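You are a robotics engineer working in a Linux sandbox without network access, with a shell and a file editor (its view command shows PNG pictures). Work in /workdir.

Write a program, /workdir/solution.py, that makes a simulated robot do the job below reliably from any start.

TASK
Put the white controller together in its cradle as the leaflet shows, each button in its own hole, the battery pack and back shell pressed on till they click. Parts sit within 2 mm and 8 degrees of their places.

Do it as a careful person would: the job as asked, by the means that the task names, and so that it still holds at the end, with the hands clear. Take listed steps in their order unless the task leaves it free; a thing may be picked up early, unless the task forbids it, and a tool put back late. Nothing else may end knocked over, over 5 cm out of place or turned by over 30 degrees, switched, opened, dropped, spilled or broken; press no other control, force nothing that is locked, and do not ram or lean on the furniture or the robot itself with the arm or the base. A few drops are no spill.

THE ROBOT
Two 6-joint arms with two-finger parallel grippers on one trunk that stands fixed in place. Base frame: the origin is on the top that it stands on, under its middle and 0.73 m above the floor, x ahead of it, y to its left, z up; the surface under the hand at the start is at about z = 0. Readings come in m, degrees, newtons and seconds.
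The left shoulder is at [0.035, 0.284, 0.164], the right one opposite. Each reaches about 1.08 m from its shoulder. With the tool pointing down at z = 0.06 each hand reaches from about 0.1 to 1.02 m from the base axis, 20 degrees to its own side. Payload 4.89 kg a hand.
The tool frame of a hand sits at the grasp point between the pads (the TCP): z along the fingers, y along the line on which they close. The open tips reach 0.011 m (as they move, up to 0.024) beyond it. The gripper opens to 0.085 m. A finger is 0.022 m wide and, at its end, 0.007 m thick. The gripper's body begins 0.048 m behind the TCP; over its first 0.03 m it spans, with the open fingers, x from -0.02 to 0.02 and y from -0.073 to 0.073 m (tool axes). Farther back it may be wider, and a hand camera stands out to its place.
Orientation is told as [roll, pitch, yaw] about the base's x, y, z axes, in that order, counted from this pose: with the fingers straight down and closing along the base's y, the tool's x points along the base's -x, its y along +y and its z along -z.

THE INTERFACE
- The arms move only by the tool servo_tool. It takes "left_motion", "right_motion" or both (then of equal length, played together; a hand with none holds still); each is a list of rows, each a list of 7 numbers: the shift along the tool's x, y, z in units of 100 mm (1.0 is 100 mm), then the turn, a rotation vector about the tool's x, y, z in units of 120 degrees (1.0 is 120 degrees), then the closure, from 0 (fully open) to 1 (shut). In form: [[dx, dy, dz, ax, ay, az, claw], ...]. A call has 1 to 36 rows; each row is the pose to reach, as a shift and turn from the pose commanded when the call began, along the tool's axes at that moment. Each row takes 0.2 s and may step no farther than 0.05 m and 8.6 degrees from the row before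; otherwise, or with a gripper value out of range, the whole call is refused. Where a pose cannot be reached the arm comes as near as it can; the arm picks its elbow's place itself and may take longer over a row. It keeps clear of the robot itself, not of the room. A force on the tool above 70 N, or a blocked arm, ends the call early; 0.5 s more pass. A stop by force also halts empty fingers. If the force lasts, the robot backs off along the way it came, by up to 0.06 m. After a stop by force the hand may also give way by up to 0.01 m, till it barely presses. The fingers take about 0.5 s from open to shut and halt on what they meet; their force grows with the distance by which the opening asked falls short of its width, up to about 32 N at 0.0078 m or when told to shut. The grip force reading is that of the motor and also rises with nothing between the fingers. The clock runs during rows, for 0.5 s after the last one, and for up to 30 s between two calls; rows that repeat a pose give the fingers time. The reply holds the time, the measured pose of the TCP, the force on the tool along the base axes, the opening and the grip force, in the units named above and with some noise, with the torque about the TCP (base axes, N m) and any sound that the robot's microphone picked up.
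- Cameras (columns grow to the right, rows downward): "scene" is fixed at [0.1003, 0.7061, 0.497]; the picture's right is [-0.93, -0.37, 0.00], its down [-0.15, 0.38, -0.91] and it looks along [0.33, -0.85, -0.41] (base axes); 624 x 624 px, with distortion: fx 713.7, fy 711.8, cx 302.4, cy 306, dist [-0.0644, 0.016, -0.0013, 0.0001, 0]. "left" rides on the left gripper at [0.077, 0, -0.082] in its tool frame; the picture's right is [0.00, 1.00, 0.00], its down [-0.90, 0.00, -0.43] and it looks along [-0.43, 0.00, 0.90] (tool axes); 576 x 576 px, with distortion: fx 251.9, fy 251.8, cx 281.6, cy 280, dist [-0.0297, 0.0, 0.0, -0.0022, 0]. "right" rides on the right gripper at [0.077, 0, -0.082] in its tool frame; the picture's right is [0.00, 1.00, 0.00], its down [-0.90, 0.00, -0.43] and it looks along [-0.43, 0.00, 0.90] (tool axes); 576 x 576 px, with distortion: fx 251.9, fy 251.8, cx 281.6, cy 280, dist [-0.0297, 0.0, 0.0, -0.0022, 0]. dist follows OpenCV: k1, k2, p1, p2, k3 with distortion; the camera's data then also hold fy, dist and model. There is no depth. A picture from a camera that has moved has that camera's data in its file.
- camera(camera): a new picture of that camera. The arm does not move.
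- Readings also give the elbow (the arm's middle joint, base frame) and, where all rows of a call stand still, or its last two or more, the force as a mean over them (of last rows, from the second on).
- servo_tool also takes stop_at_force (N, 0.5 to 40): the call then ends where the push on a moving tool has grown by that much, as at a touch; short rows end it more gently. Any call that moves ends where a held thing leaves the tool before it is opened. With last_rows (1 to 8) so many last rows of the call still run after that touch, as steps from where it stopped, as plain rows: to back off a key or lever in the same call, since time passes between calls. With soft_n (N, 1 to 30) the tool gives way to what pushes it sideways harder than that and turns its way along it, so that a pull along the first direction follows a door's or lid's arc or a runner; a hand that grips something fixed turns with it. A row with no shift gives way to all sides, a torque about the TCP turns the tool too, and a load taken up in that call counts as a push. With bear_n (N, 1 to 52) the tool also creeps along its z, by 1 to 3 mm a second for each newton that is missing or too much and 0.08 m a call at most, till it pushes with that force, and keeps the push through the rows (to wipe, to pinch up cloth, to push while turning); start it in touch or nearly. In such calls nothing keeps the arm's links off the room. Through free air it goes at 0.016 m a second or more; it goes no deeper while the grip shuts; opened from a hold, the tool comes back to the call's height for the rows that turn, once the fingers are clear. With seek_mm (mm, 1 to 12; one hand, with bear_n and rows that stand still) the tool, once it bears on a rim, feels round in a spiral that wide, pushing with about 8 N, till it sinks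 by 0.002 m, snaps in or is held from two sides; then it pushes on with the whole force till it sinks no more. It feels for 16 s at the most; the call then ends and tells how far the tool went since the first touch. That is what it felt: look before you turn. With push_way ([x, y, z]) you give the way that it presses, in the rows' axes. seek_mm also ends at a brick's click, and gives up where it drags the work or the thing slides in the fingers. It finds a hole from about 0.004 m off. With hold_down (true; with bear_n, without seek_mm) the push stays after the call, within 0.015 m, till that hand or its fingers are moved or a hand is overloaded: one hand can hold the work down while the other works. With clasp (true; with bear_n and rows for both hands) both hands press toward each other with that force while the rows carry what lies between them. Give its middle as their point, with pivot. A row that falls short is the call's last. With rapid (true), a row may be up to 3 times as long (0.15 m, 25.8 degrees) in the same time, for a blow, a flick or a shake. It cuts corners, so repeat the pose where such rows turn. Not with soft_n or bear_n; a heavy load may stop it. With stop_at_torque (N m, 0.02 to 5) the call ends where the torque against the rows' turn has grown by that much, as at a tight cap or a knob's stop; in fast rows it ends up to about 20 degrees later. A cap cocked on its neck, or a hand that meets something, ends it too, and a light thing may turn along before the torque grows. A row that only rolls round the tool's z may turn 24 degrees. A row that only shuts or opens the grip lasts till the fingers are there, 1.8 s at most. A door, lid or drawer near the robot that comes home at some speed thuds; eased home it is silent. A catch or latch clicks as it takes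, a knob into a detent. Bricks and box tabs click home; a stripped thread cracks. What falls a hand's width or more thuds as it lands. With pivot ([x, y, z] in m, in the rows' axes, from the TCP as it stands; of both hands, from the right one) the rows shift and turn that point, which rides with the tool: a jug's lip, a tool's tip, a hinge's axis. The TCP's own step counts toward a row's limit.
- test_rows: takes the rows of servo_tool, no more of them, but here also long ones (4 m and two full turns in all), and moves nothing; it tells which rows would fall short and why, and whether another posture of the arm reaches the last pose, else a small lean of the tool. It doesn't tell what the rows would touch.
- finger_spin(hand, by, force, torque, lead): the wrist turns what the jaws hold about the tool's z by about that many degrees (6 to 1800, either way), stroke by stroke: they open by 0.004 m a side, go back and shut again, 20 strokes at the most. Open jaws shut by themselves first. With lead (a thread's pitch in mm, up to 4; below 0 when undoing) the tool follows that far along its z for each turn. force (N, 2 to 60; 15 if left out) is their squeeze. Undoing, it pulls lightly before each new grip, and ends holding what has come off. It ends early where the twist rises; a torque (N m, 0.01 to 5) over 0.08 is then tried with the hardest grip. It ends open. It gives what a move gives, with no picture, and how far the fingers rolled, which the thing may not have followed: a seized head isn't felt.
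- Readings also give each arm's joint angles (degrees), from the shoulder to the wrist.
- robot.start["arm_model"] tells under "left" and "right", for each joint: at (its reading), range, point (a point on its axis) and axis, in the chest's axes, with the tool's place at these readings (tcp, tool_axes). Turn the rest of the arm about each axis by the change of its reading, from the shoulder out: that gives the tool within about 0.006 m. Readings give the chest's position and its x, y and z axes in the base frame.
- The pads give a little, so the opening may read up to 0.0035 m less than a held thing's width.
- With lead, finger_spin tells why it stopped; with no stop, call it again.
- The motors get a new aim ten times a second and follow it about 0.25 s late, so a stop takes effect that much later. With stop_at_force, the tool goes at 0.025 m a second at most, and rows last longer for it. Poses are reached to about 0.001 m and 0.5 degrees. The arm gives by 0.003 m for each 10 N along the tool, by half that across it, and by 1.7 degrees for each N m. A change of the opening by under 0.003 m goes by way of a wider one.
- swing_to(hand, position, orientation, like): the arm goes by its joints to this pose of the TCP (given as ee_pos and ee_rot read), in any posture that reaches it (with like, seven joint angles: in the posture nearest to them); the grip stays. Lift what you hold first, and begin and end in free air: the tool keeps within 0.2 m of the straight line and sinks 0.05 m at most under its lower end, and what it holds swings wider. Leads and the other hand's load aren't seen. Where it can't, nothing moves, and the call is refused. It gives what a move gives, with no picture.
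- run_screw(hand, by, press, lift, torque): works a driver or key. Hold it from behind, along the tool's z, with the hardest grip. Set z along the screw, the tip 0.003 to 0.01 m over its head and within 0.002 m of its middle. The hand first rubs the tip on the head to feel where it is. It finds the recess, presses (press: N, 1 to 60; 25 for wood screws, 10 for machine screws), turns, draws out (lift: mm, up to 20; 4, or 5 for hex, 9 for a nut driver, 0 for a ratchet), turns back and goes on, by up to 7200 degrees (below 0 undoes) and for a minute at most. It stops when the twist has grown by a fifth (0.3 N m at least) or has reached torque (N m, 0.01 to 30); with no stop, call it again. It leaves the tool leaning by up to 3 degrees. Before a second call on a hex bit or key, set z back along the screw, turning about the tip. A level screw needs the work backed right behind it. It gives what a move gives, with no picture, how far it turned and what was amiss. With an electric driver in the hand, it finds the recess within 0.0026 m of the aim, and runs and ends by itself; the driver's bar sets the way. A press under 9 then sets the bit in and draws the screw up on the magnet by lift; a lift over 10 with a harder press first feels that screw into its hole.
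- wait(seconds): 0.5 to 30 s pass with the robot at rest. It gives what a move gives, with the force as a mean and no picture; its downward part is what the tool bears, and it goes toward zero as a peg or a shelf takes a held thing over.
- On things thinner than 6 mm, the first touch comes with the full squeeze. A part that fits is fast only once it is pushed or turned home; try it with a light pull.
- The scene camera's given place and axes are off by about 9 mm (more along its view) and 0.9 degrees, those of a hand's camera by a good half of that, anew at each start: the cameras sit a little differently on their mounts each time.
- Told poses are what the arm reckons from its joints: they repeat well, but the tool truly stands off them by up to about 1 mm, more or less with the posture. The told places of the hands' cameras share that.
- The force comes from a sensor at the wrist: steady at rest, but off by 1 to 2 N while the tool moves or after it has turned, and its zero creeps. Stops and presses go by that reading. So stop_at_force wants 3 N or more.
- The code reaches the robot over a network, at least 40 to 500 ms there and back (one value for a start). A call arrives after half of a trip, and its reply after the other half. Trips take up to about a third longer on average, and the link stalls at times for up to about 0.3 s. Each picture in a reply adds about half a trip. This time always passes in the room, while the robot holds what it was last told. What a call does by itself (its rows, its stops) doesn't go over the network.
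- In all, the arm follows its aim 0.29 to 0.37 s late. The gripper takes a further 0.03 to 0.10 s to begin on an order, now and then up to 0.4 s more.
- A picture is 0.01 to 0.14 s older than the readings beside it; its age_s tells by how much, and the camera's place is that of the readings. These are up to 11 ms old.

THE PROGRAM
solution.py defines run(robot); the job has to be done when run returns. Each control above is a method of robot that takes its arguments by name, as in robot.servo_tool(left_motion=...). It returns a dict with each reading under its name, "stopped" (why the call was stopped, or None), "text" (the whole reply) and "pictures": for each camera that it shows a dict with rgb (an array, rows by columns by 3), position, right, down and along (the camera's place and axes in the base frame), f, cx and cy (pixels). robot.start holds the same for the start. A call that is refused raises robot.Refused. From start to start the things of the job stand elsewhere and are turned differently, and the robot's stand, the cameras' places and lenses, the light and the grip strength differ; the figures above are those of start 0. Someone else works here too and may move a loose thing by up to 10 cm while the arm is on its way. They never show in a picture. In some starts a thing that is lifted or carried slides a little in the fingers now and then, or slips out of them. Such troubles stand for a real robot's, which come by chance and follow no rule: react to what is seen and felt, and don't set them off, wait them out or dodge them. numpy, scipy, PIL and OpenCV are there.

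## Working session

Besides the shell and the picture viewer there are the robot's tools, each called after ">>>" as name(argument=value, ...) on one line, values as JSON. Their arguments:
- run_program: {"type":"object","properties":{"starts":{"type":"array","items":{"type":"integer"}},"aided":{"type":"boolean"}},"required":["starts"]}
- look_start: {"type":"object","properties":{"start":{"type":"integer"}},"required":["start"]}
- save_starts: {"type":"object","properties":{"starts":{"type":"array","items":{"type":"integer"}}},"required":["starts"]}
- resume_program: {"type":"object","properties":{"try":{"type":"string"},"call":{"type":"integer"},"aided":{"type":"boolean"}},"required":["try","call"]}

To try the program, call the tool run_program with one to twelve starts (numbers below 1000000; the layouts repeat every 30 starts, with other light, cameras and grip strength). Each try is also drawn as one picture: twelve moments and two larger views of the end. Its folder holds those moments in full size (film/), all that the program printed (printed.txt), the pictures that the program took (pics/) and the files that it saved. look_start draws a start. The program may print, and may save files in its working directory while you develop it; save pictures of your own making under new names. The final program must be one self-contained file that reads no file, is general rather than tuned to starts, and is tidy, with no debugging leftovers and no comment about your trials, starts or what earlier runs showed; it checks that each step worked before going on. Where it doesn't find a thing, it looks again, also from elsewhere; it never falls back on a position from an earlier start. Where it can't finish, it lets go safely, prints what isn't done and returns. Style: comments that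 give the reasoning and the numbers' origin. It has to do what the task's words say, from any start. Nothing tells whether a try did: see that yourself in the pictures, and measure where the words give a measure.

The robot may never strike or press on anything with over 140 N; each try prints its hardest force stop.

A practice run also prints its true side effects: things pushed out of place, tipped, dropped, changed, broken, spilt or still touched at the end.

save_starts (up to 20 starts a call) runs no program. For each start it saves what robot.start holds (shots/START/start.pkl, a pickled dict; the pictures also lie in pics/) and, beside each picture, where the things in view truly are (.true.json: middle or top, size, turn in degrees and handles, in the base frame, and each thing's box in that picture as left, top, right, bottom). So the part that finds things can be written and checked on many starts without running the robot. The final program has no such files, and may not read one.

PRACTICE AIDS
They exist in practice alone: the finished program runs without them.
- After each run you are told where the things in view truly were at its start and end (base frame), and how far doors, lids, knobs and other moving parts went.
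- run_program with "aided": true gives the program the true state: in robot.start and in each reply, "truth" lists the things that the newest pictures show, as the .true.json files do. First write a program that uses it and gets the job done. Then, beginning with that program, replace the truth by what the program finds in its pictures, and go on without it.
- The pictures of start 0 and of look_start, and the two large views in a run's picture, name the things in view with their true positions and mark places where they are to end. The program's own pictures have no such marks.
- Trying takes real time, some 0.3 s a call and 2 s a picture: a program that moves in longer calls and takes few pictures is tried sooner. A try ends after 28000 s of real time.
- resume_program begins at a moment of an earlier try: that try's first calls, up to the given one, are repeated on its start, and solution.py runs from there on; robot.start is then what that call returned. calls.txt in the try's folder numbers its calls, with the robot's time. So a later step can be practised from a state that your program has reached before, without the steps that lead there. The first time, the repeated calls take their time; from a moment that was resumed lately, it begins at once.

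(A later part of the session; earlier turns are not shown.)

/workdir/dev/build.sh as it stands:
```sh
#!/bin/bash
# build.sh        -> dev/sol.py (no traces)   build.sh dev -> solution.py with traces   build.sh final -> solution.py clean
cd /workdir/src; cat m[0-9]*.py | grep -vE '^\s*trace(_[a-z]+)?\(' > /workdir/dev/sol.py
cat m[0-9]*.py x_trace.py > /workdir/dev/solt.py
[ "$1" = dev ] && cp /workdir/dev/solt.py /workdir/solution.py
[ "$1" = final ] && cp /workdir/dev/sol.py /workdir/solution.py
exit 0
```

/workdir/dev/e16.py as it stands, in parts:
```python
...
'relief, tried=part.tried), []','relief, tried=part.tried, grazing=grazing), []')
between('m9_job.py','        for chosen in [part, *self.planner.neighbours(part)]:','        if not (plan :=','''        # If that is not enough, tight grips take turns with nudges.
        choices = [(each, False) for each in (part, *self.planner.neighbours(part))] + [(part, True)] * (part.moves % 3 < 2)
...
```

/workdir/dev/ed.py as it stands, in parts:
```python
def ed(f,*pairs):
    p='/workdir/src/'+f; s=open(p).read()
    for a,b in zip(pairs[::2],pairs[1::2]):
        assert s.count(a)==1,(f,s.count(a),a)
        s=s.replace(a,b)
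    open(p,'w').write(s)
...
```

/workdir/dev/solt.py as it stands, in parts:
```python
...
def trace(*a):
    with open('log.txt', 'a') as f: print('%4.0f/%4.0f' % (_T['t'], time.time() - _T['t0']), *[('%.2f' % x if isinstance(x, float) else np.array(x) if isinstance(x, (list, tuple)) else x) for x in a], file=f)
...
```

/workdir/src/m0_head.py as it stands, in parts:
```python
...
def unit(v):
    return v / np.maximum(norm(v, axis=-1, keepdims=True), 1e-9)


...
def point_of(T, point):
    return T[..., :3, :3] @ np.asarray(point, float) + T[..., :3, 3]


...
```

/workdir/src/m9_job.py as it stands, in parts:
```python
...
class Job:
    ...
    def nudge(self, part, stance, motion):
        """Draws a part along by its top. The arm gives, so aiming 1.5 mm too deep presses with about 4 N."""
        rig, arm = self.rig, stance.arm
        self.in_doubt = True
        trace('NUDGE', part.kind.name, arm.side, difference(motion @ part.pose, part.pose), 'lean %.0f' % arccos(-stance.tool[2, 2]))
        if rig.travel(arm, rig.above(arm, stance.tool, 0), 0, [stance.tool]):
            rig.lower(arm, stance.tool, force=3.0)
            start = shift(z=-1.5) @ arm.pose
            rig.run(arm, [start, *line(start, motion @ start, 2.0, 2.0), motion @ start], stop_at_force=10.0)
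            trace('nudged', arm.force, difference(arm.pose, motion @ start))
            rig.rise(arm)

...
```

```bash
cd /workdir && cat src/m8_plan.py && cat src/m3_move.py
```

```text
# ------------------------------------------------------------------------ planning

@dataclass
class Stance:
    """Where a hand stands to take or to let go a part, and how wide its fingers may open there."""

    cost: float
    arm: Arm = None
    tool: np.ndarray = None
    opening: float = 0.0
    width: float = 0.0


@dataclass
class Site:
    """Poses of a part that are all as good, what stands round them, and how the hand may meet it there."""

    poses: np.ndarray
    relief: Relief
    lean: float = 56.0
    drop: float = 0.0  # how far above them it may be let go
    seat: int = None
    tried: tuple = ()  # (arm, tool pose) that are better not used again
    grazing: bool = False  # whether the fingers may graze what stands round it


class Planner:
    """Chooses grips, and places to put parts."""

    # From roomy to tight: the gap beside an open finger, the margin round it, and what that costs.
    FITS = ((6.0, 2.0, 0.0), (3.5, 1.0, 0.8), (2.0, 0.5, 2.5))
    # A part sits in the fingers up to 1.5 mm from where it was planned. Then the hand may stand
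    # higher by as much, and the fingers may open less and graze a neighbour.
    LEEWAY, GRAZING = 1.5, (1.2, -1.0, 5.0)
    AWKWARD = 11.0  # rather than take a part at this cost, it is first moved to a free place

    def __init__(self, rig):
        self.arms, self.space = rig.arms, rig.space

    def arms_for(self, part):
        """The arm on the part's side, then the other."""
        return sorted(self.arms, key=lambda arm: arm.foreign(part.middle))

    def stances(self, arm, grip, site, limit=np.inf, leeway=0.0):
        """The best stance at a site for each of a grip's tool poses; it may be higher by the leeway."""
        best = [Stance(np.inf)] * len(grip.tools)
        first = site.poses @ grip.tools[0]
        lean = arccos(-first[:, 2, 2])
        costs = (lean / 18) ** 1.5 + 8 * abs(first[:, 2, 1])
        for each, tool in site.tried[-3:]:
            costs += (each is arm) * (0.5 + 1.5 * (angle_between(first, tool) < 25))
        if site.drop:  # a hand's camera on the other arm's side keeps that arm from looking on
            costs += np.maximum(0, first[:, 1, 0] * arm.mirror[1, 1]) + 0.5 * arm.foreign(site.poses[0, :3, 3])
        ks = np.flatnonzero((lean < site.lean + 4 * leeway) & (costs < limit))
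        ks = ks[self.space.usable(arm, first[ks])]
        ks = ks[self.space.slack(arm, shift(z=Space.CLEAR) @ first[ks]) > 5]  # the hand comes and goes from above
        costs[ks] += 0.3 * arm.effort(first[ks])
        if leeway and norm((first - arm.pose)[:, :2, 3], axis=1).min() < 15:
            costs += 3 * (angle_between(first, arm.pose) > 10)  # turning away would call for measuring again
        for k in ks[np.argsort(costs[ks])]:
            tools = site.poses[k] @ grip.tools
            for gap, margin, price in (*self.FITS, self.GRAZING) if leeway or site.grazing else self.FITS:
                js = np.flatnonzero([stance.cost > costs[k] + price for stance in best])
                shut, wide = gripper(round(grip.width)), gripper(round(grip.width + 2 * gap))
                raised = np.zeros(len(tools))
                for points, aside, under in ((wide.fingers.corners, margin, 0.7), (wide.finger_points, margin, 0.7),
                                             (shut.finger_points, margin, 0.7), (wide.body_points, 6.0, 3.0)):
                    raised[js] = np.maximum(raised[js], under - site.relief.room(tools[js], points, aside))
                    js = js[raised[js] <= site.drop + leeway]
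                for j in js:
                    cost = costs[k] + price + 0.8 * raised[j]
                    if cost < best[j].cost:
                        best[j] = Stance(cost, arm, shift(z=raised[j]) @ tools[j], grip.width + 2 * gap, grip.width)
        return best

    @staticmethod
    def free_places(part, relief):
        """On each half of the work board, a new place to stand a part with room for the hand round it."""
        radius, height = part.kind.solid.radius, relief.height[::8, ::8] * Relief.STEP
        xy = np.stack(np.indices(height.shape), -1) * 8 * Relief.CELL + Relief.LOW
        inside = np.minimum(xy - BOARD.corners[0, :2], BOARD.corners[-1, :2] - xy).min(-1)
        room = cv2.distanceTransform((height < BOARD_TOP + 0.1).astype(np.uint8), cv2.DIST_L2, 5) * 8 * Relief.CELL
        for side in (1, -1):
            merit = np.minimum(room - radius, 35) - 0.1 * norm(xy - (0, 190 * side), axis=-1)
            merit[(inside < min(radius + 15, 70)) | (room < radius) | (xy[..., 1] * side < 100)] = -np.inf
            merit -= 30 * (norm(xy - part.last_seen[:2], axis=-1) < 40)
            if merit.max() > -np.inf:
                yield xy.reshape(-1, 2)[merit.argmax()]

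    def turnable(self, poses):
        """Of a lying part's poses, those in which a hand can lean to the side of its top, to stand it up next."""
        good = poses[:, 2, 2] > 0.9
        for arm, half in product(self.arms, (0, 180)) if not good.all() else ():
            hand = turn("y", 50) @ turn("z", half) @ TOOL_DOWN @ shift(z=-tip_reach(0))
            good |= self.space.usable(arm, np.array(
                [shift(*T[:3, 3]) @ turn("z", np.degrees(np.arctan2(T[1, 2], T[0, 2]))) @ hand for T in poses]))
        return poses[good] if good.any() else poses

    def sites(self, part, pose, relief, due):
        """Yields where to take a part, as lists of sites: to a seat, else upright onto the board, else any way."""
        kind = part.kind
        if due:
            filled = [other.seat for other in self.space.parts if other.kind is kind and other is not part]
            yield [Site(seat @ kind.alike, relief, lean=26.0, drop=kind.drop, seat=k)
                   for k, seat in enumerate(kind.seats) if k not in filled]
        places = list(self.free_places(part, relief))
        rests = [(kind.all_round(tilt, side, 30), 2.0 if tilt else 1.0) for tilt, side in [(0, 0), *kind.rests]
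                 if tilt <= 90]
        # From upside down the hand cannot lean that far: the part is let go aslant, and topples onto its side.
        rests += [(kind.all_round(tilt, side, 30), 3.0) for tilt in (110, 130) for side in kind.sides
                  if tilt < arccos(pose[2, 2]) - 15]
        # A part that has slid deep into the fingers can only be let fall for the last mm, as it is.
        as_it_is = np.array([turn("z", yaw) @ shift(*-pose[:3, 3]) @ pose for yaw in range(0, 360, 30)])
        for turned, drop in [*rests, (as_it_is, 20.0)]:
            turned = ((turned @ shift(*-kind.solid.middle))[:, None] @ kind.alike).reshape(-1, 4, 4)
            height = BOARD_TOP - placed(turned[0], kind.solid.corners)[:, 2].min()
            yield [Site(self.turnable(shift(*place, height) @ turned), relief, drop=drop) for place in places]

    def plan(self, part, due, grazing=False):
        """How to take a part so that it can be put where it is best wanted; None if the fingers have no room."""
        if self.space.covered(part) and part.setbacks < 3:
            return None
        relief = self.space.relief(part)
        here, awkward = Site(part.pose @ part.kind.alike, relief, tried=part.tried, grazing=grazing), []
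        takes = (take for arm, grip in product(self.arms, part.kind.grips) for take in self.stances(arm, grip, here))
        if not any(take.arm for take in takes):
            return None
        for sites in self.sites(part, part.pose, relief, due):
            take = self.best_take(part, here, sites)
            if take.cost < self.AWKWARD + part.moves:  # if moving it doesn't help, it has to do
                return take
            awkward.append(take)
        return next((take for take in awkward if take.arm), None)

    def best_take(self, part, here, sites):
        """The stance for the cheapest of all ways to take a part and put it at one of the sites."""
        least, choice = np.inf, Stance(np.inf)
        for arm, grip in product(self.arms_for(part), sorted(part.kind.grips, key=lambda grip: grip.tools[0, 2, 2])):
            limit = least - arm.foreign(part.middle) - grip.costs[0]
            takes = self.stances(arm, grip, here, limit)
            limit -= min(take.cost for take in takes) if np.isfinite(limit) else 0
            for site in sites if any(take.arm for take in takes) else ():
                for take, put, cost in zip(takes, self.stances(arm, grip, site, limit), grip.costs):
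                    if (total := take.cost + put.cost + cost + arm.foreign(part.middle)) < least:
                        least, choice = total, replace(take, cost=take.cost + cost)
                        trace_plan(choice, put, cost, site)
        return choice

    def neighbours(self, part):
        """The loose parts that may be in the way of the fingers, the nearest first."""
        gaps = {other: other.kind.solid.distance(placed(inv(other.pose) @ part.pose, part.kind.skin)).min()
                for other in self.space.parts if other is not part and other.pose is not None and other.seat is None}
        return sorted((other for other in gaps if gaps[other] < 25), key=gaps.get)

    def drags(self, part, relief):
        """Motions that would help a part: into a seat if it is nearly there, or else to where it has more room."""
        kind = part.kind
        for seat in kind.seats:
            distance, angle = kind.apart(part.pose, seat)
            if distance < 6 and angle < 25:
                # The turn that lays its x axis along the seat's, in the nearest of the ways that are alike.
                period = 360 / kind.turns
                yaw = period / 2 - (np.degrees(np.arctan2(part.pose[1, 0], part.pose[0, 0])) + period / 2) % period
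                return [twist(np.r_[kind.middle(seat) - part.middle, 0, 0, yaw], part.middle)]
        ways = np.array([point_of(turn("z", yaw), (1, 0, 0)) for yaw in range(0, 360, 30)])
        around = np.vstack([(kind.solid.radius + gap) * ways for gap in (-3, 1, 5, 9, 13)]) + part.middle

        def crowding(way):
            rooms = relief.room(np.array([shift(*far * way) @ part.pose for far in (0, 3, 6, 9)]), kind.skin, -0.5)
            walls = np.clip(relief.under(around + 12 * way, 2.0) - part.middle[2] + 4, 0, 8)
            return walls.mean() + rooms[0] - rooms.mean()

        return [shift(*14 * way) for way in sorted(ways, key=crowding)[:5]]

    def nudge(self, part):
        """How to draw a part along with the shut fingers on its top: a stance and a motion, or None."""
        relief, own, hand = self.space.relief(part), Relief([(part.kind.solid, part.pose)]), gripper(0)
        choices = spread((165, 12), (24, 3), (12, 7), (9, 7))
        tools = np.array([shift(*part.middle) @ turn("z", yaw) @ shift(x, y) @ turn("y", lean) @ TOOL_DOWN
                          @ shift(z=-tip_reach(0)) for yaw, lean, x, y in choices])
        tools[:, 2, 3] -= own.room(tools, hand.finger_points, 0.0)
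        # The fingers must bear well inside its outline, where it is high and level.
        bear = own.room(tools, hand.finger_points, -1.5) < 0.6
        bear &= point_of(tools, (0, 0, tip_reach(0)))[:, 2] > part.middle[2]
        tools, costs = tools[bear], abs(choices[bear]) @ (0, 0.05, 0.1, 0.1)
        for motion, arm in product(self.drags(part, relief), self.arms_for(part)):
            room = np.min([relief.room(T @ tools, points, margin) for T in (np.eye(4), *line(np.eye(4), motion, 7.0))
                           for points, margin in ((hand.finger_points, 1.0), (hand.body_points, 6.0))], 0)
            if len(ks := np.flatnonzero((room > 1.0) & self.space.usable(arm, tools))):
                k = ks[np.argmin(costs[ks] - 0.5 * room[ks].clip(0, 3) + 0.3 * arm.effort(tools[ks]))]
                return Stance(costs[k], arm, tools[k]), motion
        return None

    def best_put(self, arm, sites):
        grip = Grip(arm.gap, inv(arm.load.in_hand)[None], [0.0])
        return min(((self.stances(arm, grip, site, leeway=self.LEEWAY)[0], site) for site in sites),
                   key=lambda pair: pair[0].cost, default=(Stance(np.inf), None))


# ------------------------------------------------------------------------ motion

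def sight_poses():
    """Tool poses that have the origin in the clear part of the picture, and the way to the camera."""
    poses, outward = [], []
    # `off` is the sight line's angle from the tool's z: 25.5 is the picture's middle.
    for yaw, lean, off in product(range(0, 360, 15), (-45, -30, -15, 0, 12, 24, 36), (-2, 10, 22, 32)):
        T = turn("z", yaw) @ turn("y", -lean) @ TOOL_DOWN
        poses.append(T @ shift(*-CAMERA_MOUNT[:3, 3]))
        outward.append(-(T @ turn("y", -off))[:3, 2])
    return np.array(poses), np.array(outward)


SIGHT_POSES, SIGHT_LINES = sight_poses()


class Rig:
    """Moves the two arms and takes their pictures."""

    def __init__(self, robot):
        self.robot = robot
        self.space = Space()
        self.arms = left, right = Arm("left", robot.start), Arm("right", robot.start)
        left.other, right.other = right, left
        self.time = 0.0

    def ask(self, control, **arguments):
        """Calls one of the robot's controls, and listens for the catches."""
        try:
            reply = getattr(self.robot, control)(**arguments)
        except self.robot.Refused as refusal:
            raise Setback(f"a call was refused: {refusal}") from refusal
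        heard = "".join(text for text in reply["text"].splitlines() if text.startswith("heard"))
        # Both parts that click sit at the origin. A snap is the lowest open one's; a pop is the topmost shut one's.
        poses = {part: part.pose for part in self.space.parts}
        poses |= {arm.load: arm.pose @ arm.load.in_hand for arm in self.arms if arm.load}
        there = [part for part, T in poses.items() if part.kind.presses and T is not None and norm(T[:2, 3]) < 10]
        for part in [part for part in there if not part.clicked][:1]:
            part.clicked = "snap" in heard or "click" in heard
        for part in [part for part in there if part.clicked][-1:]:
            part.clicked = "pop" not in heard
        return reply

    @staticmethod
    def rows(arm, origin, poses):
        """The servo's rows for poses. Past half a turn, rotation vectors count on instead of flipping."""
        claw = float(np.clip(1 - arm.opening / OPEN, 0, 1))
        rows, last = [], np.zeros(3)
        for T in poses:
            step = difference(inv(origin) @ T, np.eye(4))
            last = min(step[3:], step[3:] - 360 * unit(step[3:]), key=lambda v: norm(v - last))
            rows.append([*(step[:3] / 100).tolist(), *(last / 120).tolist(), claw])
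        return {arm.side + "_motion": rows}

    def run(self, arm, poses, opening=None, **options):
        """Plays poses as rows; gives the last reply, which is the one that stopped, if any did."""
        if opening is not None:
            arm.opening = opening
        origin, poses = arm.pose, np.array(poses)
        while len(poses):
            count = np.argmax(np.r_[angle_between(poses[:36], origin) > 170, True])
            reply = self.ask("servo_tool", **self.rows(arm, origin, poses[:count]), **options)
            self.time = reply["time_s"] - self.robot.start["time_s"]
            for each in self.arms:
                each.read(reply)
            trace_reply(arm, reply)
            if arm.load is not None and arm.opening == 0 and arm.gap < 3:
                raise Setback(f"the {arm.load.kind.name} has left the fingers")
            origin, poses = poses[count - 1], poses[count:]
            if reply["stopped"] or norm(arm.pose[:3, 3] - origin[:3, 3]) > 10:
                break
        return reply

    def confirmed(self, arm, poses):
        """Where the model finds little room, the robot itself is asked whether it would get through."""
        poses = np.array(poses)
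        if min(self.space.slack(arm, poses).min(), arm.gap_to_other(poses, arm.other.pose).min()) > 28:
            return True
        some = poses[np.unique(np.linspace(0, len(poses) - 1, 36).round().astype(int))]
        return "fall short" not in self.ask("test_rows", **self.rows(arm, arm.pose, some))["text"]

    def fingers(self, arm, opening):
        return self.run(arm, [arm.pose], opening)

    def slide(self, arm, goal, step=20.0, opening=None, **options):
        """A short straight move. The repeated row lets the arm, 0.35 s late, come to rest."""
        return self.run(arm, [*line(arm.pose, goal, step), goal], opening, **options)

    def lower(self, arm, goal, slow=3.0, force=5.0):
        """Down to a pose under a force stop, gently for the last mm; gives how far above it the hand ended."""
        near = shift(z=np.clip(arm.pose[2, 3] - goal[2, 3] - 1, 0, slow)) @ goal
        self.run(arm, [*line(arm.pose, near, 5.0), *line(near, goal, 1.2), goal], stop_at_force=force)
        trace('lower', difference(arm.pose, goal), arm.force)
        return arm.pose[2, 3] - goal[2, 3]

    def trim(self, arm, goal):
        """The servo rounds its aim to a mm; asking again gets the nearest place that it can reach."""
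        for _ in range(3):
            if abs(arm.pose[:2, 3] - goal[:2, 3]).max() > 0.55:
                self.run(arm, [goal, goal])

    def above(self, arm, pose, opening=None):
        """The pose, raised until the hand and its load are in free air."""
        return shift(z=max(0.0, 1.5 - self.space.aloft(pose[None], self.bulk(arm, opening))[0])) @ pose

    def rise(self, arm, opening=None):
        """Straight up into free air, slowly at first. An arm that was pressing ends short, and goes on."""
        for _ in range(4):
            top = self.above(arm, arm.pose, opening)
            height = top[2, 3] - arm.pose[2, 3]
            if height < 2.5:
                return
            clear = shift(z=min(9.0, height - 1)) @ arm.pose
            self.run(arm, [*line(arm.pose, clear, 3.0), *line(clear, top, 12.0), top])
        raise Setback(f"the {arm.side} hand does not come up")

    def bulk(self, arm, opening=None):
        """Points on the hand and on what it holds, in the tool frame."""
        hands = [arm.hand] if opening is None else [arm.hand, gripper(round(opening))]
        points = [p for hand in hands for p in (hand.body_points, hand.fingers.corners, hand.finger_points[::6])]
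        if arm.load is not None:
            # It may swivel between the pads on the way.
            swivels = [twist([0, 0, 0, 0, angle, 0], (0, 0, tip_reach(arm.gap))) for angle in (-6, 6)]
            points += [placed(swivel @ arm.load.in_hand, arm.load.kind.skin) for swivel in swivels]
        return np.vstack(points)

    def go(self, arm, goal, opening=None, then=()):
        """Goes to a pose, with the other arm left where it is; False if there is no way."""
        if opening is not None:  # the tips reach 13 mm farther as they shut, and they are quicker than the arm
            self.rise(arm, opening)
        ways = self.space.ways(arm, goal, self.bulk(arm, opening), arm.other.pose)
        for way in islice(ways, 3):
            poses = [*paced(way, 45.0 if arm.load is None else 35.0), goal]
            if self.confirmed(arm, [*poses, *then]):
                reply = self.run(arm, poses, opening)
                miss = difference(goal, arm.pose)
                if reply["stopped"] or norm(miss[:3]) > 6 or norm(miss[3:]) > 3:
                    raise Setback(f"the {arm.side} arm ended {norm(miss[:3]):.0f} mm short: {reply['stopped']}")
                return True
        return False

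    def make_room(self, arm, poses):
        """Takes the other arm away if it is near any of these poses."""
        poses, rests = np.array(poses), arm.other.rests()
        now = arm.gap_to_other(poses, arm.other.pose).min()
        gaps = [min(arm.gap_to_other(poses, rest).min(), 30) for rest in rests]
        for k in np.argsort(np.negative(gaps), kind="stable") if now < 15 else ():
            if gaps[k] > now + 1 and self.go(arm.other, rests[k]):
                break

    def travel(self, arm, goal, opening=None, then=()):
        """Through free air to a pose; the other arm makes room, also for the poses that will follow."""
        self.make_room(arm, [goal, *then])
        return self.go(arm, goal, opening, then) or any(
            self.send_away(arm.other, rest) and self.go(arm, goal, opening, then) for rest in arm.other.rests())

    def send_away(self, arm, rest):
        """Takes an arm to a rest. Where the arms are crossed, the other has to leave first."""
        return self.go(arm, rest) or any(self.go(arm.other, own) and self.go(arm, rest) for own in arm.other.rests())

    def viewpoints(self, arm, targets, distance, slant, taken=(), screens=(), beside=False):
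        """Yields (cost, arm, pose) that show some points, the best first and each unlike those before.

        The sight line should be `slant` from the vertical, well apart from those already taken and not
        cut by screens. With `beside`, there must be room for the other arm where it is.
        """
        fit = abs(arccos(SIGHT_LINES[:, 2]) - slant) / 12 + arm.foreign(targets[0])
        for outward in taken:
            fit = fit + np.maximum(0, 55 - arccos(SIGHT_LINES @ outward)) / 7
        poses, costs = [], []
        for factor in (1.0, 1.2, 1.45, 1.75, 2.1):
            T = SIGHT_POSES.copy()
            T[:, :3, 3] += targets.mean(0) + SIGHT_LINES * distance * factor
            poses.append(T)
            costs.append(fit + 5 * np.log(factor) + 0.5 * np.nan_to_num(arm.effort(T), nan=99.0))
        poses, costs = np.concatenate(poses), np.concatenate(costs)
        points, waiting, given = self.bulk(arm, OPEN), [], []
        batches = np.array_split(np.argsort(costs), 60)
        for batch in batches:
            bound = np.inf if batch is batches[-1] else costs[batch[-1]]  # no later pose is cheaper
            batch = batch[self.space.aloft(poses[batch], points, 10.0) > 1]
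            batch = batch[self.space.usable(arm, poses[batch], [arm.other.pose] if beside else None)]
            if len(batch):
                eyes = point_of(poses[batch], CAMERA_MOUNT[:3, 3])
                for target in targets:
                    hidden = [solid.hides(point_of(inv(T), target), placed(inv(T), eyes), grow)
                              for solid, T, grow in screens]
                    costs[batch] += 9 / len(targets) * np.any(hidden, 0)
                costs[batch] += np.maximum(0, 35 - self.space.slack(arm, poses[batch])) / 15
            waiting = sorted([*waiting, *batch], key=lambda k: costs[k])
            while waiting and costs[waiting[0]] <= bound:
                k = waiting.pop(0)
                if all(angle_between(poses[k], T) + norm(poses[k, :3, 3] - T[:3, 3]) / 2 > 40 for T in given):
                    given.append(poses[k])
                    yield costs[k], arm, poses[k]

    def aim(self, arms, targets, distance, slant, eyes=(), screens=(), beside=False):
        """Brings the better placed camera to bear, from another side than the given eyes; gives its arm or None."""
        targets = np.atleast_2d(targets).astype(float)
        taken = [unit(eye - targets.mean(0)) for eye in eyes]
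        options = [self.viewpoints(arm, targets, distance, slant, taken, screens, beside) for arm in arms]
        best = islice(merge(*options, key=lambda option: option[0]), 8)
        return next((arm for _, arm, T in best if (self.go if beside else self.travel)(arm, T, OPEN)), None)
```

```bash
cd /workdir && cat src/x_trace.py && sed -n 1,60p src/m0_head.py && diff <(cat src/m[0-9]*.py src/x_trace.py) solution.py | head -20
```

```text
import pickle, time, traceback
np.set_printoptions(suppress=True, linewidth=200, precision=2)
_T = dict(t=0, truth=None, n=0, t0=time.time())
def trace(*a):
    with open('log.txt', 'a') as f: print('%4.0f/%4.0f' % (_T['t'], time.time() - _T['t0']), *[('%.2f' % x if isinstance(x, float) else np.array(x) if isinstance(x, (list, tuple)) else x) for x in a], file=f)
def trace_reply(arm, r):
    _T['t'] = r.get('time_s', 0)
    if r['stopped']: trace('  stopped', arm.side, r['stopped'][:90], arm.force)
    for l in r['text'].split('\n'):
        if any(w in l for w in ('heard', 'leant', 'hardest', 'left the', 'out of reach')): trace('  HEARD', l)
def trace_view(v, bench):
    p = dict(_T['pic']); p['rgb'] = cv2.imencode('.png', p['rgb'])[1]; a = v.arm
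    with open('views.pkl', 'ab') as f:
        pickle.dump(dict(n=_T['n'], side=a.side, pic=p, told=a.told, gap=a.gap, other=a.other.told, ogap=a.other.gap, truth=_T['truth'], leaflet=bench.space.leaflet,
                         cal={b.side: (b.frame, b.mount, b.white) for b in (a, a.other)}, parts=[(q.pose, q.in_hand, q.seat) for q in bench.parts],
                         loads={b.side: b.load and bench.parts.index(b.load) for b in (a, a.other)}), f)
    trace('  pic', _T['n'], a.side); _T['n'] += 1
def trace_part(text, kind, pose, bench):
    m = kind.middle(pose); F = inv(bench.rig.arms[0].frame); more = ''
    ts = [t for t in _T['truth'] or [] if t['name'] == kind.name]
    if ts:
        t = min(ts, key=lambda t: norm(point_of(F, np.array(t['centre']) * 1000) - m))
        more = 'TRUE err %s tilt %s yaw %s' % ((m - point_of(F, np.array(t['centre']) * 1000)).round(1), t.get('tilt', 0), t['yaw'])
    trace(text, kind.name, m.round(1), 'tilt %.0f yaw %.0f' % (arccos(pose[2, 2]), np.degrees(np.arctan2(-pose[1, 1], -pose[0, 1]))), more)
def trace_plan(*a):
    if len(a) > 1: a[0].why = a; return
    take, put, cost, site = a[0].why
    trace('plan', take.arm.side, 'w %.0f' % take.width, 'costs %.1f %.1f %.1f' % (take.cost, put.cost, cost), 'open %.0f %.0f' % (take.opening, put.opening), 'lean %.0f %.0f' % (arccos(-take.tool[2, 2]), arccos(-put.tool[2, 2])), 'seat', site.seat)
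class _Spy:
    def __init__(s, r): s._r = r
    def __getattr__(s, k): return getattr(s._r, k)
    def camera(s, camera):
        r = s._r.camera(camera=camera); _T['truth'] = r.get('truth'); _T['pic'] = r['pictures'][camera]; return r
    def test_rows(s, **k):
        r = s._r.test_rows(**k)
        if 'fall short' in r['text']: trace('  test_rows:', list(k), r['text'][:300].replace('\n', ' '))
        return r
_SKIP = {}
_run = run
_DROP = 0
def _drop_test(robot):
    # dev only: every part is let fall once near its seat, to exercise the recovery
    job = Job(_Spy(robot)); rig, b = job.rig, job.bench; Job.SETBACKS = 5; Job.MOVES = 8; Job.TIME = 2300
    rng = np.random.default_rng(int(robot.start['left_ee_pos'][0] * 1e4) + _DROP); dropped = set(); held = b.measure_held; out = []
    def measure_held(arm):
        p = arm.load
        if p not in dropped and over_shell(p.kind.middle(arm.pose @ p.in_hand) * 0.9):
            dropped.add(p); d = np.zeros(3)
            if rng.random() < 0.6: d = unit((p.last_seen - arm.pose[:3, 3]) * (1, 1, 0)) * rng.uniform(3, 30)
            rig.slide(arm, rig.above(arm, shift(*d) @ arm.pose)); trace('TEST DROP', p.kind.name, d)
            rig.fingers(arm, arm.gap + 5); rig.fingers(arm, 0)
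        return held(arm)
    b.measure_held = measure_held
    class Gone(Part):
        done = True; astray = False
    b.take_bearings(); b.take_bearings = lambda: None
    while True:
        try: job.assemble(); break
        except Setback as e:
            bad = [p for p in b.parts if p.setbacks > Job.SETBACKS and not isinstance(p, Gone)]
            trace('!!! GIVEN UP', e); print('given up:', e)
            if not bad: break
            bad[0].__class__ = Gone; bad[0].fallen = False
            if any(a.load for a in rig.arms): job.withdraw()
    job.withdraw(); print([p.kind.name for p in b.parts if not p.done])
def run(robot):
    pickle.dump({k: v for k, v in robot.start.items() if k != 'pictures'}, open('start.pkl', 'wb'))
    Job.TIME = 1700
    try:
        skip = _SKIP.get(tuple(round(v, 4) for v in robot.start['left_ee_pos'][:2]))
        if skip:
            job = Job(_Spy(robot)); todo = [k for st in STEPS[skip[0]:skip[1]] for k in st]
            STEPS[:] = STEPS[skip[0]:skip[1]]; Job.SETBACKS = 4
            try: job.assemble()
            finally: job.withdraw()
        elif _DROP: _drop_test(robot)
        else: _run(_Spy(robot))
    except Exception: trace(traceback.format_exc()); print(traceback.format_exc()[-300:])
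    import resource; trace('END PEAK MB', resource.getrusage(0).ru_maxrss // 1024, 'cpu', round(time.process_time()))
"""Puts the white controller together in its cradle, in the order of the leaflet.

1. The front shell is found, and both hand cameras are calibrated on it. Its frame
   is the work frame: x towards the shoulder keys, y to the left, z = 0 on the table.
2. The loose parts are spotted by colour. Just before it is fetched, each is
   measured by fitting its shape to close pictures.
3. A grip is chosen that fits both where the part lies and where it has to go. A
   part that lies the wrong way up is first stood on a free place of the work board.
4. Over its seat the held part is measured against the shell by both cameras, so
   that neither a slide in the fingers nor the arm's own error matters. It is
   lowered under a force stop, let go, pressed if it has to click, and looked at.
5. A step that does not work raises a Setback. The hands then come up, the shell is
   looked over, a part that was moved or has fallen is looked for, and the work goes
   on from what is seen. A part that the fingers cannot get round is nudged free.

Lengths are in mm, angles in degrees, forces in N; a pose is a 4 x 4 matrix.
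"""
from contextlib import suppress
from dataclasses import dataclass, replace
from functools import cached_property, lru_cache
from heapq import merge
from itertools import islice, product

import cv2
import numpy as np
from numpy.linalg import inv, norm
from scipy.optimize import least_squares
from scipy.spatial import ConvexHull
from scipy.spatial.transform import Rotation


class Setback(Exception):
    """A step did not work; the message tells what was seen or felt."""


# ---------------------------------------------------------------------- geometry

def shift(x=0.0, y=0.0, z=0.0):
    T = np.eye(4)
    T[:3, 3] = x, y, z
    return T


def turn(axis, angle):
    T = np.eye(4)
    T[:3, :3] = Rotation.from_euler(axis, angle, degrees=True).as_matrix()
    return T


def twist(step, about=(0.0, 0.0, 0.0)):
    """The motion for a shift (step[:3]) and a rotation vector about a point."""
    T = np.eye(4)
    T[:3, :3] = cv2.Rodrigues(np.radians(step[3:]))[0]
    T[:3, 3] = about - T[:3, :3] @ about + step[:3]
    return T


def difference(A, B):
    """Shift and rotation vector that lead from pose B to pose A."""
    rotation = Rotation.from_matrix(A[:3, :3] @ B[:3, :3].T)
2346c2346
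< _DROP = 0
---
> _DROP = 3
```

```bash
cd /workdir && cat src/m7_bench.py
```

```text
# --------------------------------------------------------------- what lies where

class Part:
    def __init__(self, kind):
        self.kind = kind
        self.pose = None  # None while it is in a hand or has to be looked for
        self.in_hand = None  # its pose in the tool frame
        self.seat = None  # the number of the seat that it was seen to sit in
        self.last_seen = None
        self.clicked = False
        self.fallen = False  # whether it was lost in handling and has not been measured since
        self.moves = self.setbacks = 0
        self.tried = []  # (arm, tool pose) with which it was taken before

    @property
    def middle(self):
        return self.kind.middle(self.pose)

    @property
    def done(self):
        return self.clicked if self.kind.presses else self.seat is not None

    @property
    def astray(self):
        """Whether it lies in the shell but in no seat."""
        return self.seat is None and self.pose is not None and over_shell(self.middle)

    def found(self, pose):
        """Notes a measured pose, and its seat if it is in one."""
        if self.kind is RUMBLE_MOTOR:  # it is round, so whichever side is up counts as its top
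            pose = pose @ twist(np.r_[0, 0, 0, np.degrees(np.arctan2(-pose[2, 1], pose[2, 2])), 0, 0], MOTOR.middle)
        misses = [self.kind.apart(pose, seat) for seat in self.kind.seats]
        self.pose, self.last_seen, self.fallen = pose, self.kind.middle(pose), False
        self.clicked &= min(misses)[0] < 4
        # The task's 2 mm and 8 degrees, less what pictures may err.
        self.seat = next((k for k, (distance, angle) in enumerate(misses)
                          if self.clicked or (distance < 1.6 and angle < 6)), None)
        trace('JUDGE', self.kind.name, self.seat, min(misses))

    def lose(self, place):
        self.pose = self.in_hand = self.seat = None
        self.last_seen, self.fallen = place, self.moves > 0


class Bench:
    """Keeps track of the parts, by looking."""

    # Large and gaudy parts are told first; those that could be taken for one another compete.
    RIVALS = [[BACK_SHELL], [CIRCUIT_BOARD], [SHOULDER_KEY], BUTTONS,
              [BATTERY_PACK, RUMBLE_MOTOR, CROSS_PAD, THUMB_STICK]]
    SHELL = (-10, 0, 40)  # its middle
    # Where the left camera is aimed, to see the work board and what is round it, and then the rest of the bench.
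    NEAR = [(130, 90), (130, 300), (-70, 300), (-100, 110)]
    FAR = [(-130, 30), (-170, 200), (-80, 420), (100, 440), (250, 330), (170, 180), (0, 170), (0, 20)]

    def __init__(self, rig):
        self.rig, self.space = rig, rig.space
        self.parts = self.space.parts = [Part(kind) for step in STEPS for kind in step for _ in kind.seats]
        self.barren = []  # (kind, place) where a close look found no such part

    def missing(self, kind):
        return [part for part in self.parts if part.kind is kind and part.pose is None and part.in_hand is None]

    def snap(self, arm):
        view = View(arm, self.rig.ask("camera", camera=arm.side)["pictures"][arm.side])
        trace_view(view, self)
        if self.space.leaflet is not None:
            view.backdrop = backdrop(view, self.space)
        return view

    def gauge(self, view, slack=1.0):
        """Places a view's camera by the shell's edges, which takes out the arm's own error; False if they don't fit."""
        held = [(arm.load.kind.solid, arm.pose @ arm.load.in_hand, 3.0) for arm in self.rig.arms if arm.load]
        share, _ = gauge(view, slack, held + [(solid, T, 1.0) for solid, T in self.space.bodies()])
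        trace('gauged', view.arm.side, share, point_of(view.pose @ inv(inv(view.arm.frame) @ view.told @ view.arm.mount), (0, 0, 45)) - (0, 0, 45))
        if share < 0.6:
            view.reckon()
        return share >= 0.6

    def look(self, arms, targets, distance, slant, views=(), screens=()):
        """A picture of some points, from another side than the given views."""
        arm = self.rig.aim(arms, targets, distance, slant, [view.eye for view in views], screens)
        if arm is None:
            raise Setback("no camera can be brought to look at ({:.0f}, {:.0f})".format(*np.ravel(targets)))
        return self.snap(arm)

    def take_bearings(self):
        """Finds the shell, calibrates both cameras on it, and finds the leaflet and the parts."""
        rig = self.rig
        for arm in rig.arms:
            rig.slide(arm, shift(z=max(0, 340 - arm.pose[2, 3])) @ arm.pose, 40)  # above the 265 mm leaflet
            arm.frame, arm.mount = np.eye(4), CAMERA_MOUNT
        self.space.furnish(None)
        for aside, lean in ((210, 10), (150, 20), (280, 20), (210, 0)):
            for arm in rig.arms:
                rig.travel(arm, arm.mirror @ shift(300, -aside, 340) @ arm.mirror @ turn("y", lean) @ TOOL_DOWN)
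                rig.slide(arm, shift(z=-70) @ arm.pose, 40)
            first = [self.snap(arm) for arm in rig.arms]
            share, frame = max(map(spot_shell, first), key=lambda found: found[0])
            if share > 0.62:  # 0.8 of the edges fit on the shell, 0.4 on anything else
                break
        else:
            raise Setback("the front shell is not to be seen")
        for view in first:
            view.arm.frame = frame
            view.reckon()
            view.arm.white = white_of([view])
        self.space.furnish(find_leaflet(first) @ shift(-12))  # nearer, by what the uncalibrated cameras may err
        for arm in rig.arms:
            views, sightings = [], []
            for slant in (10, 58, 58, 58, 35, 45, 20):
                views.append(self.look([arm], self.SHELL, 145, slant, views))
                share, information = gauge(views[-1], 24.0)
                if share > 0.7:
                    sightings.append((views[-1], information))
                    calibrate(arm, sightings)
                    trace('calib', arm.side, share, arm.frame[:3, 3])
                    if len(sightings) >= 4:
                        break
            else:
                raise Setback(f"the {arm.side} camera could not be calibrated on the shell")
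            arm.white = white_of([view for view, _ in sightings])
        views = self.sweep(self.NEAR) + [view.renewed() for view in first]
        self.space.furnish(find_leaflet(views))
        for view in views:
            view.backdrop = backdrop(view, self.space)
        self.identify(views)

    def survey(self, arms, places, slant=12, distance=245):
        """Wide pictures of those of the places that a camera gets to."""
        views = []
        for place in places:
            with suppress(Setback):
                views.append(self.look(arms, (*place, 10), distance, slant))
        return views

    def sweep(self, places, slant=12):
        return [view for arm in self.rig.arms[::-1]
                for view in self.survey([arm], np.multiply(places, (1, -arm.mirror[1, 1])), slant)]

    def identify(self, views, on_others=False):
        """Gives the missing parts their poses, as far as these views show them beside, or else on, the known parts."""
        chart = Chart(views, self.space.relief() if on_others else self.space.fixed)
        feet = [point_of(inv(arm.frame) @ arm.mirror, at) for arm in self.rig.arms for at in ((0, 0, 0), arm.shoulder)]
        for kinds in self.RIVALS:
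            relief, found = self.space.relief(), []
            for kind in filter(self.missing, kinds):
                free = (relief.under(chart.points) > self.space.fixed.under(chart.points)) == on_others
                free &= chart.points[..., 0] > feet[0][0]  # behind the robot's feet the table ends
                barren = [(place, 15) for each, place in self.barren if each is kind]
                for place, radius in [*zip(feet, (75, 82) * 2), *barren]:
                    free &= norm((chart.points - place)[..., :2], axis=-1) > radius
                if not any(part.moves for part in self.missing(kind)):  # the shell is empty at first
                    free &= ~over_shell(chart.points)
                known = [part.pose for part in self.parts if part.kind is kind and part.pose is not None]
                for place in islice(chart.spots(kind, free, known), 2 * len(self.missing(kind)) + 2):
                    matcher = Matcher(kind, chart.best_views(place), self.space.screens())
                    fit = matcher.lying(place, 8 + kind.solid.radius / 5, relief)[0]
                    found.append((fit.score * matcher.agreement(fit.pose) ** 0.5, kind, fit.pose))
            for merit, kind, pose in sorted(found, key=lambda each: -each[0]):
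                taken = any(solid.distance(point_of(inv(T), kind.middle(pose))) < 2 for solid, T in self.space.bodies())
                if merit > (0.42 if on_others else 0.3) and not taken and self.missing(kind):
                    self.missing(kind)[0].pose = pose
                    trace_part('identified %.2f' % merit, kind, pose, self)

    def search(self, part):
        """Looks for a missing part: round where it was last seen, then all over the bench, then from other sides."""
        def around(offsets, distance):
            return self.survey(self.rig.arms, part.last_seen[:2] + offsets, distance=distance)

        rounds = [lambda: self.sweep(self.NEAR), lambda: self.sweep(self.FAR),
                  lambda: self.sweep(self.NEAR + self.FAR, slant=40)]
        if part.last_seen is not None:
            rounds = [lambda: around([(0, 0)], 175), lambda: around([(70, 0), (-50, 70), (-50, -70)], 245), *rounds]
        for pictures in rounds:
            if views := pictures():
                self.identify(views)
                self.identify(views, on_others=True)
            if part.pose is not None:
                return
        self.barren.clear()
        raise Setback(f"the {part.kind.name} is nowhere to be seen")

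    def measure(self, part):
        """Finds a part's pose exactly, with close pictures until one way of lying clearly fits best."""
        if part.pose is None:
            self.search(part)
        kind, views, screens, relief = part.kind, [], self.space.screens(part), self.space.relief(part)
        targets = placed(part.pose, kind.solid.middle + np.ptp(kind.solid.corners, axis=0) * spread(*[(0.3, 2)] * 3))
        reach = 8 + kind.solid.radius / (3 if part.fallen else 8)
        # The cross pad's arms show only from low down, under its disc.
        for slant in (62, 62, 62, 30) if kind is CROSS_PAD else (45, 45, 20, 55):
            views.append(self.look(self.rig.arms, targets, 75 + kind.solid.radius, slant, views, screens))
            if norm(part.middle[:2]) < 110:
                self.gauge(views[-1])
            if len(views) > 1:
                matcher = Matcher(kind, views, screens)
                best, *others = fits = matcher.lying(part.middle, reach, relief, [part.pose])
                if best.score < 0.65:
                    fits += matcher.lying(part.middle, reach, relief, [best.pose], thorough=True)
                    best, *others = best_first(fits)
                rival = max([fit.score for fit in others if kind.apart(fit.pose, best.pose)[1] > 12], default=0)
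                agreement = Matcher(kind, views[-1:], screens).agreement(best.pose)
                trace_part('measured %d score %.2f rival %.2f agree %.2f' % (len(views), best.score, rival, agreement), kind, best.pose, self)
                if agreement < 0.1 or best.score > max(0.55, rival + 0.04):
                    break
        twin = any(solid is kind.solid and kind.apart(T, best.pose)[0] < 6 for solid, T in self.space.bodies([part]))
        if agreement < kind.least_agreement or best.score < 0.4 or twin:
            self.barren.append((kind, part.middle))
            part.lose(part.middle)
            raise Setback(f"the {kind.name} is not where it was seen")
        part.found(best.pose)

    def measure_held(self, arm):
        """Measures the part in a hand with that hand's camera and the other's; False if it cannot be made out."""
        part, kind = arm.load, arm.load.kind
        low = placed(arm.pose @ part.in_hand, kind.solid.middle * (1, 1, 0.5) + spread((3, 2), (3, 2), 0))
        self.rig.aim([arm.other], low, 130 + kind.solid.radius / 2, 58, [point_of(arm.pose, arm.mount[:3, 3])],
                     [(arm.hand.in_sight, arm.pose, 1.5)], beside=True)
        guess, views = arm.pose @ part.in_hand, [self.snap(arm), self.snap(arm.other)]
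        if norm(guess[:2, 3]) < 90 and not any([self.gauge(view) or self.gauge(view, 4.0) for view in views]):
            return False
        matcher = Matcher(kind, views)
        # Between the pads a part can only slide along them and swivel.
        axes = np.kron(np.eye(2), arm.pose[:3, :3])
        play = np.array([5.0, 1.0, 5.0, 0.5, 10.0, 10.0 if kind is CROSS_PAD else 0.5])
        stiffness = axes @ np.diag(play ** -2) @ axes.T
        slid = matcher.shuffle(guess, spread((6, 9), 0, (6, 9), 0, (24, 9), 0) @ axes.T)
        fits = [matcher.refine(T, (4, 3, 2.5, 2, 2), stiffness) for T in (guess, slid)]
        fits[0].score += 0.04  # mostly it has not slid
        if kind is CROSS_PAD:
            fits += [matcher.refine(T, (4, 3, 2.5, 2), stiffness) for T in kind.twins_of(best_first(fits)[0].pose)]
        fits = best_first(fits)
        trace('held', kind.name, [round(f.score, 2) for f in fits], 'doubt %.2f' % fits[0].doubt, 'moved', difference(fits[0].pose @ shift(*kind.solid.middle), guess @ shift(*kind.solid.middle)) @ axes, 'gap %.1f' % arm.gap)
        trace_part('held', kind, fits[0].pose, self)
        if fits[0].score < 0.45:
            return False
        part.in_hand = inv(arm.pose) @ kind.unspun(fits[0].pose, guess)
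        # One camera alone can tell that a part has not slid, but not how far it has.
        return fits[0].doubt < 0.6 or kind.apart(fits[0].pose, guess)[0] < 2.5

    def check(self, part, views):
        """Notes whether a part that should be in a seat is there in these views."""
        kind = part.kind
        matcher = Matcher(kind, views, self.space.screens(part))
        fit = matcher.seated(min(kind.seats, key=lambda seat: kind.apart(part.pose, seat)))[0]
        trace_part('check score %.2f doubt %.2f agree %.2f' % (fit.score, fit.doubt, matcher.agreement(fit.pose)), kind, fit.pose, self)
        part.seat = None
        if fit.score > 0.45 and matcher.agreement(fit.pose) > kind.least_agreement:
            part.found(fit.pose)

    @property
    def shell_hidden(self):
        """Whether the back shell lies on the front shell, whose edges cannot be told from its own."""
        return any(solid is BACK and norm(T[:2, 3]) < 100 for solid, T in self.space.bodies())

    def find_shell(self):
        """The pose that the loose shell has now, and a view of it."""
        view = self.look(self.rig.arms, self.SHELL, 150, 30)
        camera = view.pose
        if self.gauge(view, 24.0):
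            return camera @ inv(view.pose), view
        wide = self.look(self.rig.arms, self.SHELL, 280, 5)
        share, frame = spot_shell(wide)
        if share > 0.62:
            return inv(wide.arm.frame) @ frame, view
        raise Setback("the front shell is not to be seen in its cradle")

    def follow(self, shell):
        """Moves the work frame to the shell. That has play in its cradle, so the board is placed by its own edges."""
        space = self.space
        for arm in self.rig.arms:
            arm.frame = arm.frame @ shell
        space.furnish(inv(shell) @ space.leaflet, space.board)
        matcher = Matcher(WORK_BOARD, self.sweep(self.NEAR[1:3]), space.screens()[1:])
        fit = matcher.refine(space.board, (24, 16, 10, 6, 4, 3), np.diag([0.01, 0.01, 1e6, 1e7, 1e7, 0.1]))
        trace('SHELL MOVED', difference(shell, np.eye(4)), 'board', fit.score, difference(fit.pose, np.eye(4)))
        if fit.score > 0.4:
            for part in self.parts:
                if part.pose is not None and not over_shell(part.middle):
                    on_board = BOARD.distance(point_of(inv(space.board), part.middle) * (1, 1, 0) + (0, 0, 1)) < 0
                    part.pose = (fit.pose @ inv(space.board) if on_board else inv(shell)) @ part.pose
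            space.furnish(space.leaflet, fit.pose)

    def review(self, shell, first):
        """Follows the shell if it has moved, and looks whether what is seated and in sight still is."""
        if norm(difference(flattened(shell, RIM), np.eye(4))) > 2.0:  # more than the arm errs
            self.follow(flattened(shell, RIM))
            _, first = self.find_shell()
        views = [first, self.look(self.rig.arms, self.SHELL, 150, 30, [first])]
        self.gauge(views[1], 4.0)
        for part in self.parts:
            if part.seat is not None and not part.clicked and not self.space.covered(part):
                points = placed(part.pose, part.kind.skin)
                if all(view.shows(points, self.space.screens(part)).mean() > 0.15 for view in views):
                    self.check(part, views)
```

```bash
cd /workdir/dev && cat ed.py && python - <<'E'
from ed import ed
ed('m7_bench.py', '''        self.tried = []  # (arm, tool pose) with which it was taken before
''', '''        self.tried = []  # (arm, tool pose) with which it was taken before
        self.drawn = []  # (place, way) of the nudges that it was given
''')
ed('m8_plan.py', '''            return walls.mean() + rooms[0] - rooms.mean()
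''', '''            in_vain = sum(norm(place - part.middle) < 4 and way @ other > 0.8 for place, other in part.drawn)
            return in_vain, walls.mean() + rooms[0] - rooms.mean()
''')
ed('m9_job.py', '''        self.in_doubt = True
        trace('NUDGE\'''', '''        self.in_doubt = True
        part.drawn.append((part.middle, unit(point_of(motion, part.middle) - part.middle)))
        trace('NUDGE\'''')
E
grep -n "def unit" -A4 ../src/m0_head.py; grep -n "drawn" ../src/*.py
```

```text
def ed(f,*pairs):
    p='/workdir/src/'+f; s=open(p).read()
    for a,b in zip(pairs[::2],pairs[1::2]):
        assert s.count(a)==1,(f,s.count(a),a)
        s=s.replace(a,b)
    open(p,'w').write(s)
def between(f,a,b,new):
    p='/workdir/src/'+f; s=open(p).read(); assert s.count(a)==1,(f,a); i=s.index(a); j=len(s) if b is None else s.index(b,i)
    open(p,'w').write(s[:i]+new+s[j:])
74:def unit(v):
75-    return v / np.maximum(norm(v, axis=-1, keepdims=True), 1e-9)
76-
77-
78-def placed(T, points):
../src/m7_bench.py:16:        self.drawn = []  # (place, way) of the nudges that it was given
../src/m8_plan.py:173:            in_vain = sum(norm(place - part.middle) < 4 and way @ other > 0.8 for place, other in part.drawn)
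../src/m9_job.py:120:        part.drawn.append((part.middle, unit(point_of(motion, part.middle) - part.middle)))
```

```bash
cd /workdir && dev/build.sh dev && sed -i 's/^_DROP = 0/_DROP = 3/' solution.py && python -c "import solution" && grep -c . solution.py && for s in 62 63 65 72 75; do d=$(ls -d runs/022*$s* 2>/dev/null | head -1); echo $d; grep -h "NUDGE\|GIVEN" $d/log.txt | cut -c1-110 | head -12; done
```

```text
2039
runs/022_start62
 263/ 438 NUDGE pink button left [14.  0.  0.  0.  0.  0.] lean 24
 298/ 483 NUDGE pink button left [14.  0.  0.  0.  0.  0.] lean 0
 332/ 531 NUDGE pink button left [14.  0.  0.  0.  0.  0.] lean 24
 370/ 580 NUDGE pink button left [14.  0.  0.  0.  0.  0.] lean 24
 407/ 628 NUDGE pink button left [14.  0.  0.  0.  0.  0.] lean 24
 442/ 677 NUDGE pink button left [14.  0.  0.  0.  0.  0.] lean 24
 478/ 729 NUDGE pink button left [14.  0.  0.  0.  0.  0.] lean 0
 512/ 776 NUDGE pink button left [14.  0.  0.  0.  0.  0.] lean 24
 783/1147 NUDGE pink button left [14.  0.  0.  0.  0.  0.] lean 24
 818/1192 NUDGE pink button left [14.  0.  0.  0.  0.  0.] lean 24
 832/1210 !!! GIVEN UP the pink button does not stay in its seat
1657/2410 NUDGE shoulder key left [ 7.   12.12  0.    0.    0.    0.  ] lean 0
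runs/022_start63
 515/ 792 !!! GIVEN UP the pink button is not where it was seen
 985/1444 !!! GIVEN UP the front shell is not to be seen in its cradle
 996/1462 !!! GIVEN UP the front shell is not to be seen in its cradle
1007/1479 !!! GIVEN UP the front shell is not to be seen in its cradle
1104/1620 !!! GIVEN UP the front shell is not to be seen in its cradle
1115/1636 !!! GIVEN UP the front shell is not to be seen in its cradle
1126/1655 !!! GIVEN UP the front shell is not to be seen in its cradle
1137/1672 !!! GIVEN UP the front shell is not to be seen in its cradle
1171/1722 !!! GIVEN UP the front shell is not to be seen in its cradle
1204/1771 !!! GIVEN UP the front shell is not to be seen in its cradle
1237/1825 !!! GIVEN UP the front shell is not to be seen in its cradle
runs/022_start65
 155/ 300 NUDGE teal button left [ 0. 14.  0.  0.  0.  0.] lean 0
 182/ 335 NUDGE teal button left [ -0. -14.   0.   0.   0.   0.] lean 0
 316/ 536 NUDGE pink button left [-12.12   7.     0.     0.     0.     0.  ] lean 0
 340/ 571 NUDGE pink button left [-14.   0.   0.   0.   0.   0.] lean 0
 364/ 607 NUDGE pink button left [14.  0.  0.  0.  0.  0.] lean 0
 770/1191 NUDGE pink button left [-14.   0.   0.   0.   0.   0.] lean 0
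 794/1223 NUDGE pink button left [-14.   0.   0.   0.   0.   0.] lean 0
 827/1267 NUDGE pink button left [-14.   0.   0.   0.   0.   0.] lean 0
 857/1306 NUDGE pink button left [-14.   0.   0.   0.   0.   0.] lean 0
1012/1530 NUDGE pink button left [12.12 -7.    0.    0.    0.    0.  ] lean 24
1035/1559 !!! GIVEN UP the pink button does not stay in its seat
1746/2611 NUDGE shoulder key left [ 7.   12.12  0.    0.    0.    0.  ] lean 0
runs/022_start72
 617/1041 !!! GIVEN UP the pink button is not where it was seen
 872/1396 NUDGE orange button left [-12.12   7.     0.     0.     0.     0.  ] lean 0
 903/1436 NUDGE orange button left [-12.12   7.     0.     0.     0.     0.  ] lean 24
 925/1473 NUDGE orange button left [-12.12   7.     0.     0.     0.     0.  ] lean 24
 986/1567 NUDGE orange button left [ -7.   -12.12   0.     0.     0.     0.  ] lean 0
1102/1737 NUDGE orange button left [ -7.   -12.12   0.     0.     0.     0.  ] lean 0
1120/1759 !!! GIVEN UP the orange button does not stay in its seat
1464/2372 !!! GIVEN UP the front shell is not to be seen in its cradle
1473/2394 !!! GIVEN UP the front shell is not to be seen in its cradle
1482/2411 !!! GIVEN UP the front shell is not to be seen in its cradle
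1561/2567 !!! GIVEN UP the front shell is not to be seen in its cradle
1570/2582 !!! GIVEN UP the front shell is not to be seen in its cradle
runs/022_start75
 737/1085 NUDGE teal button left [ -0. -14.   0.   0.   0.   0.] lean 0
 789/1154 NUDGE teal button left [ -0. -14.   0.   0.   0.   0.] lean 0
 842/1225 NUDGE teal button left [ -0. -14.   0.   0.   0.   0.] lean 0
 888/1286 NUDGE teal button left [ -0. -14.   0.   0.   0.   0.] lean 0
 939/1356 NUDGE teal button left [ -0. -14.   0.   0.   0.   0.] lean 0
 994/1428 NUDGE teal button left [ -0. -14.   0.   0.   0.   0.] lean 0
1044/1494 NUDGE teal button left [ -0. -14.   0.   0.   0.   0.] lean 0
1111/1579 NUDGE pink button left [ -7.   -12.12   0.     0.     0.     0.  ] lean 0
1240/1755 NUDGE pink button left [ -7.   -12.12   0.     0.     0.     0.  ] lean 24
1302/1836 NUDGE pink button left [ -7.   -12.12   0.     0.     0.     0.  ] lean 0
1441/2022 NUDGE purple button left [ -7.   -12.12   0.     0.     0.     0.  ] lean 0
1501/2095 NUDGE purple button left [ -7.   -12.12   0.     0.     0.     0.  ] lean 0
```

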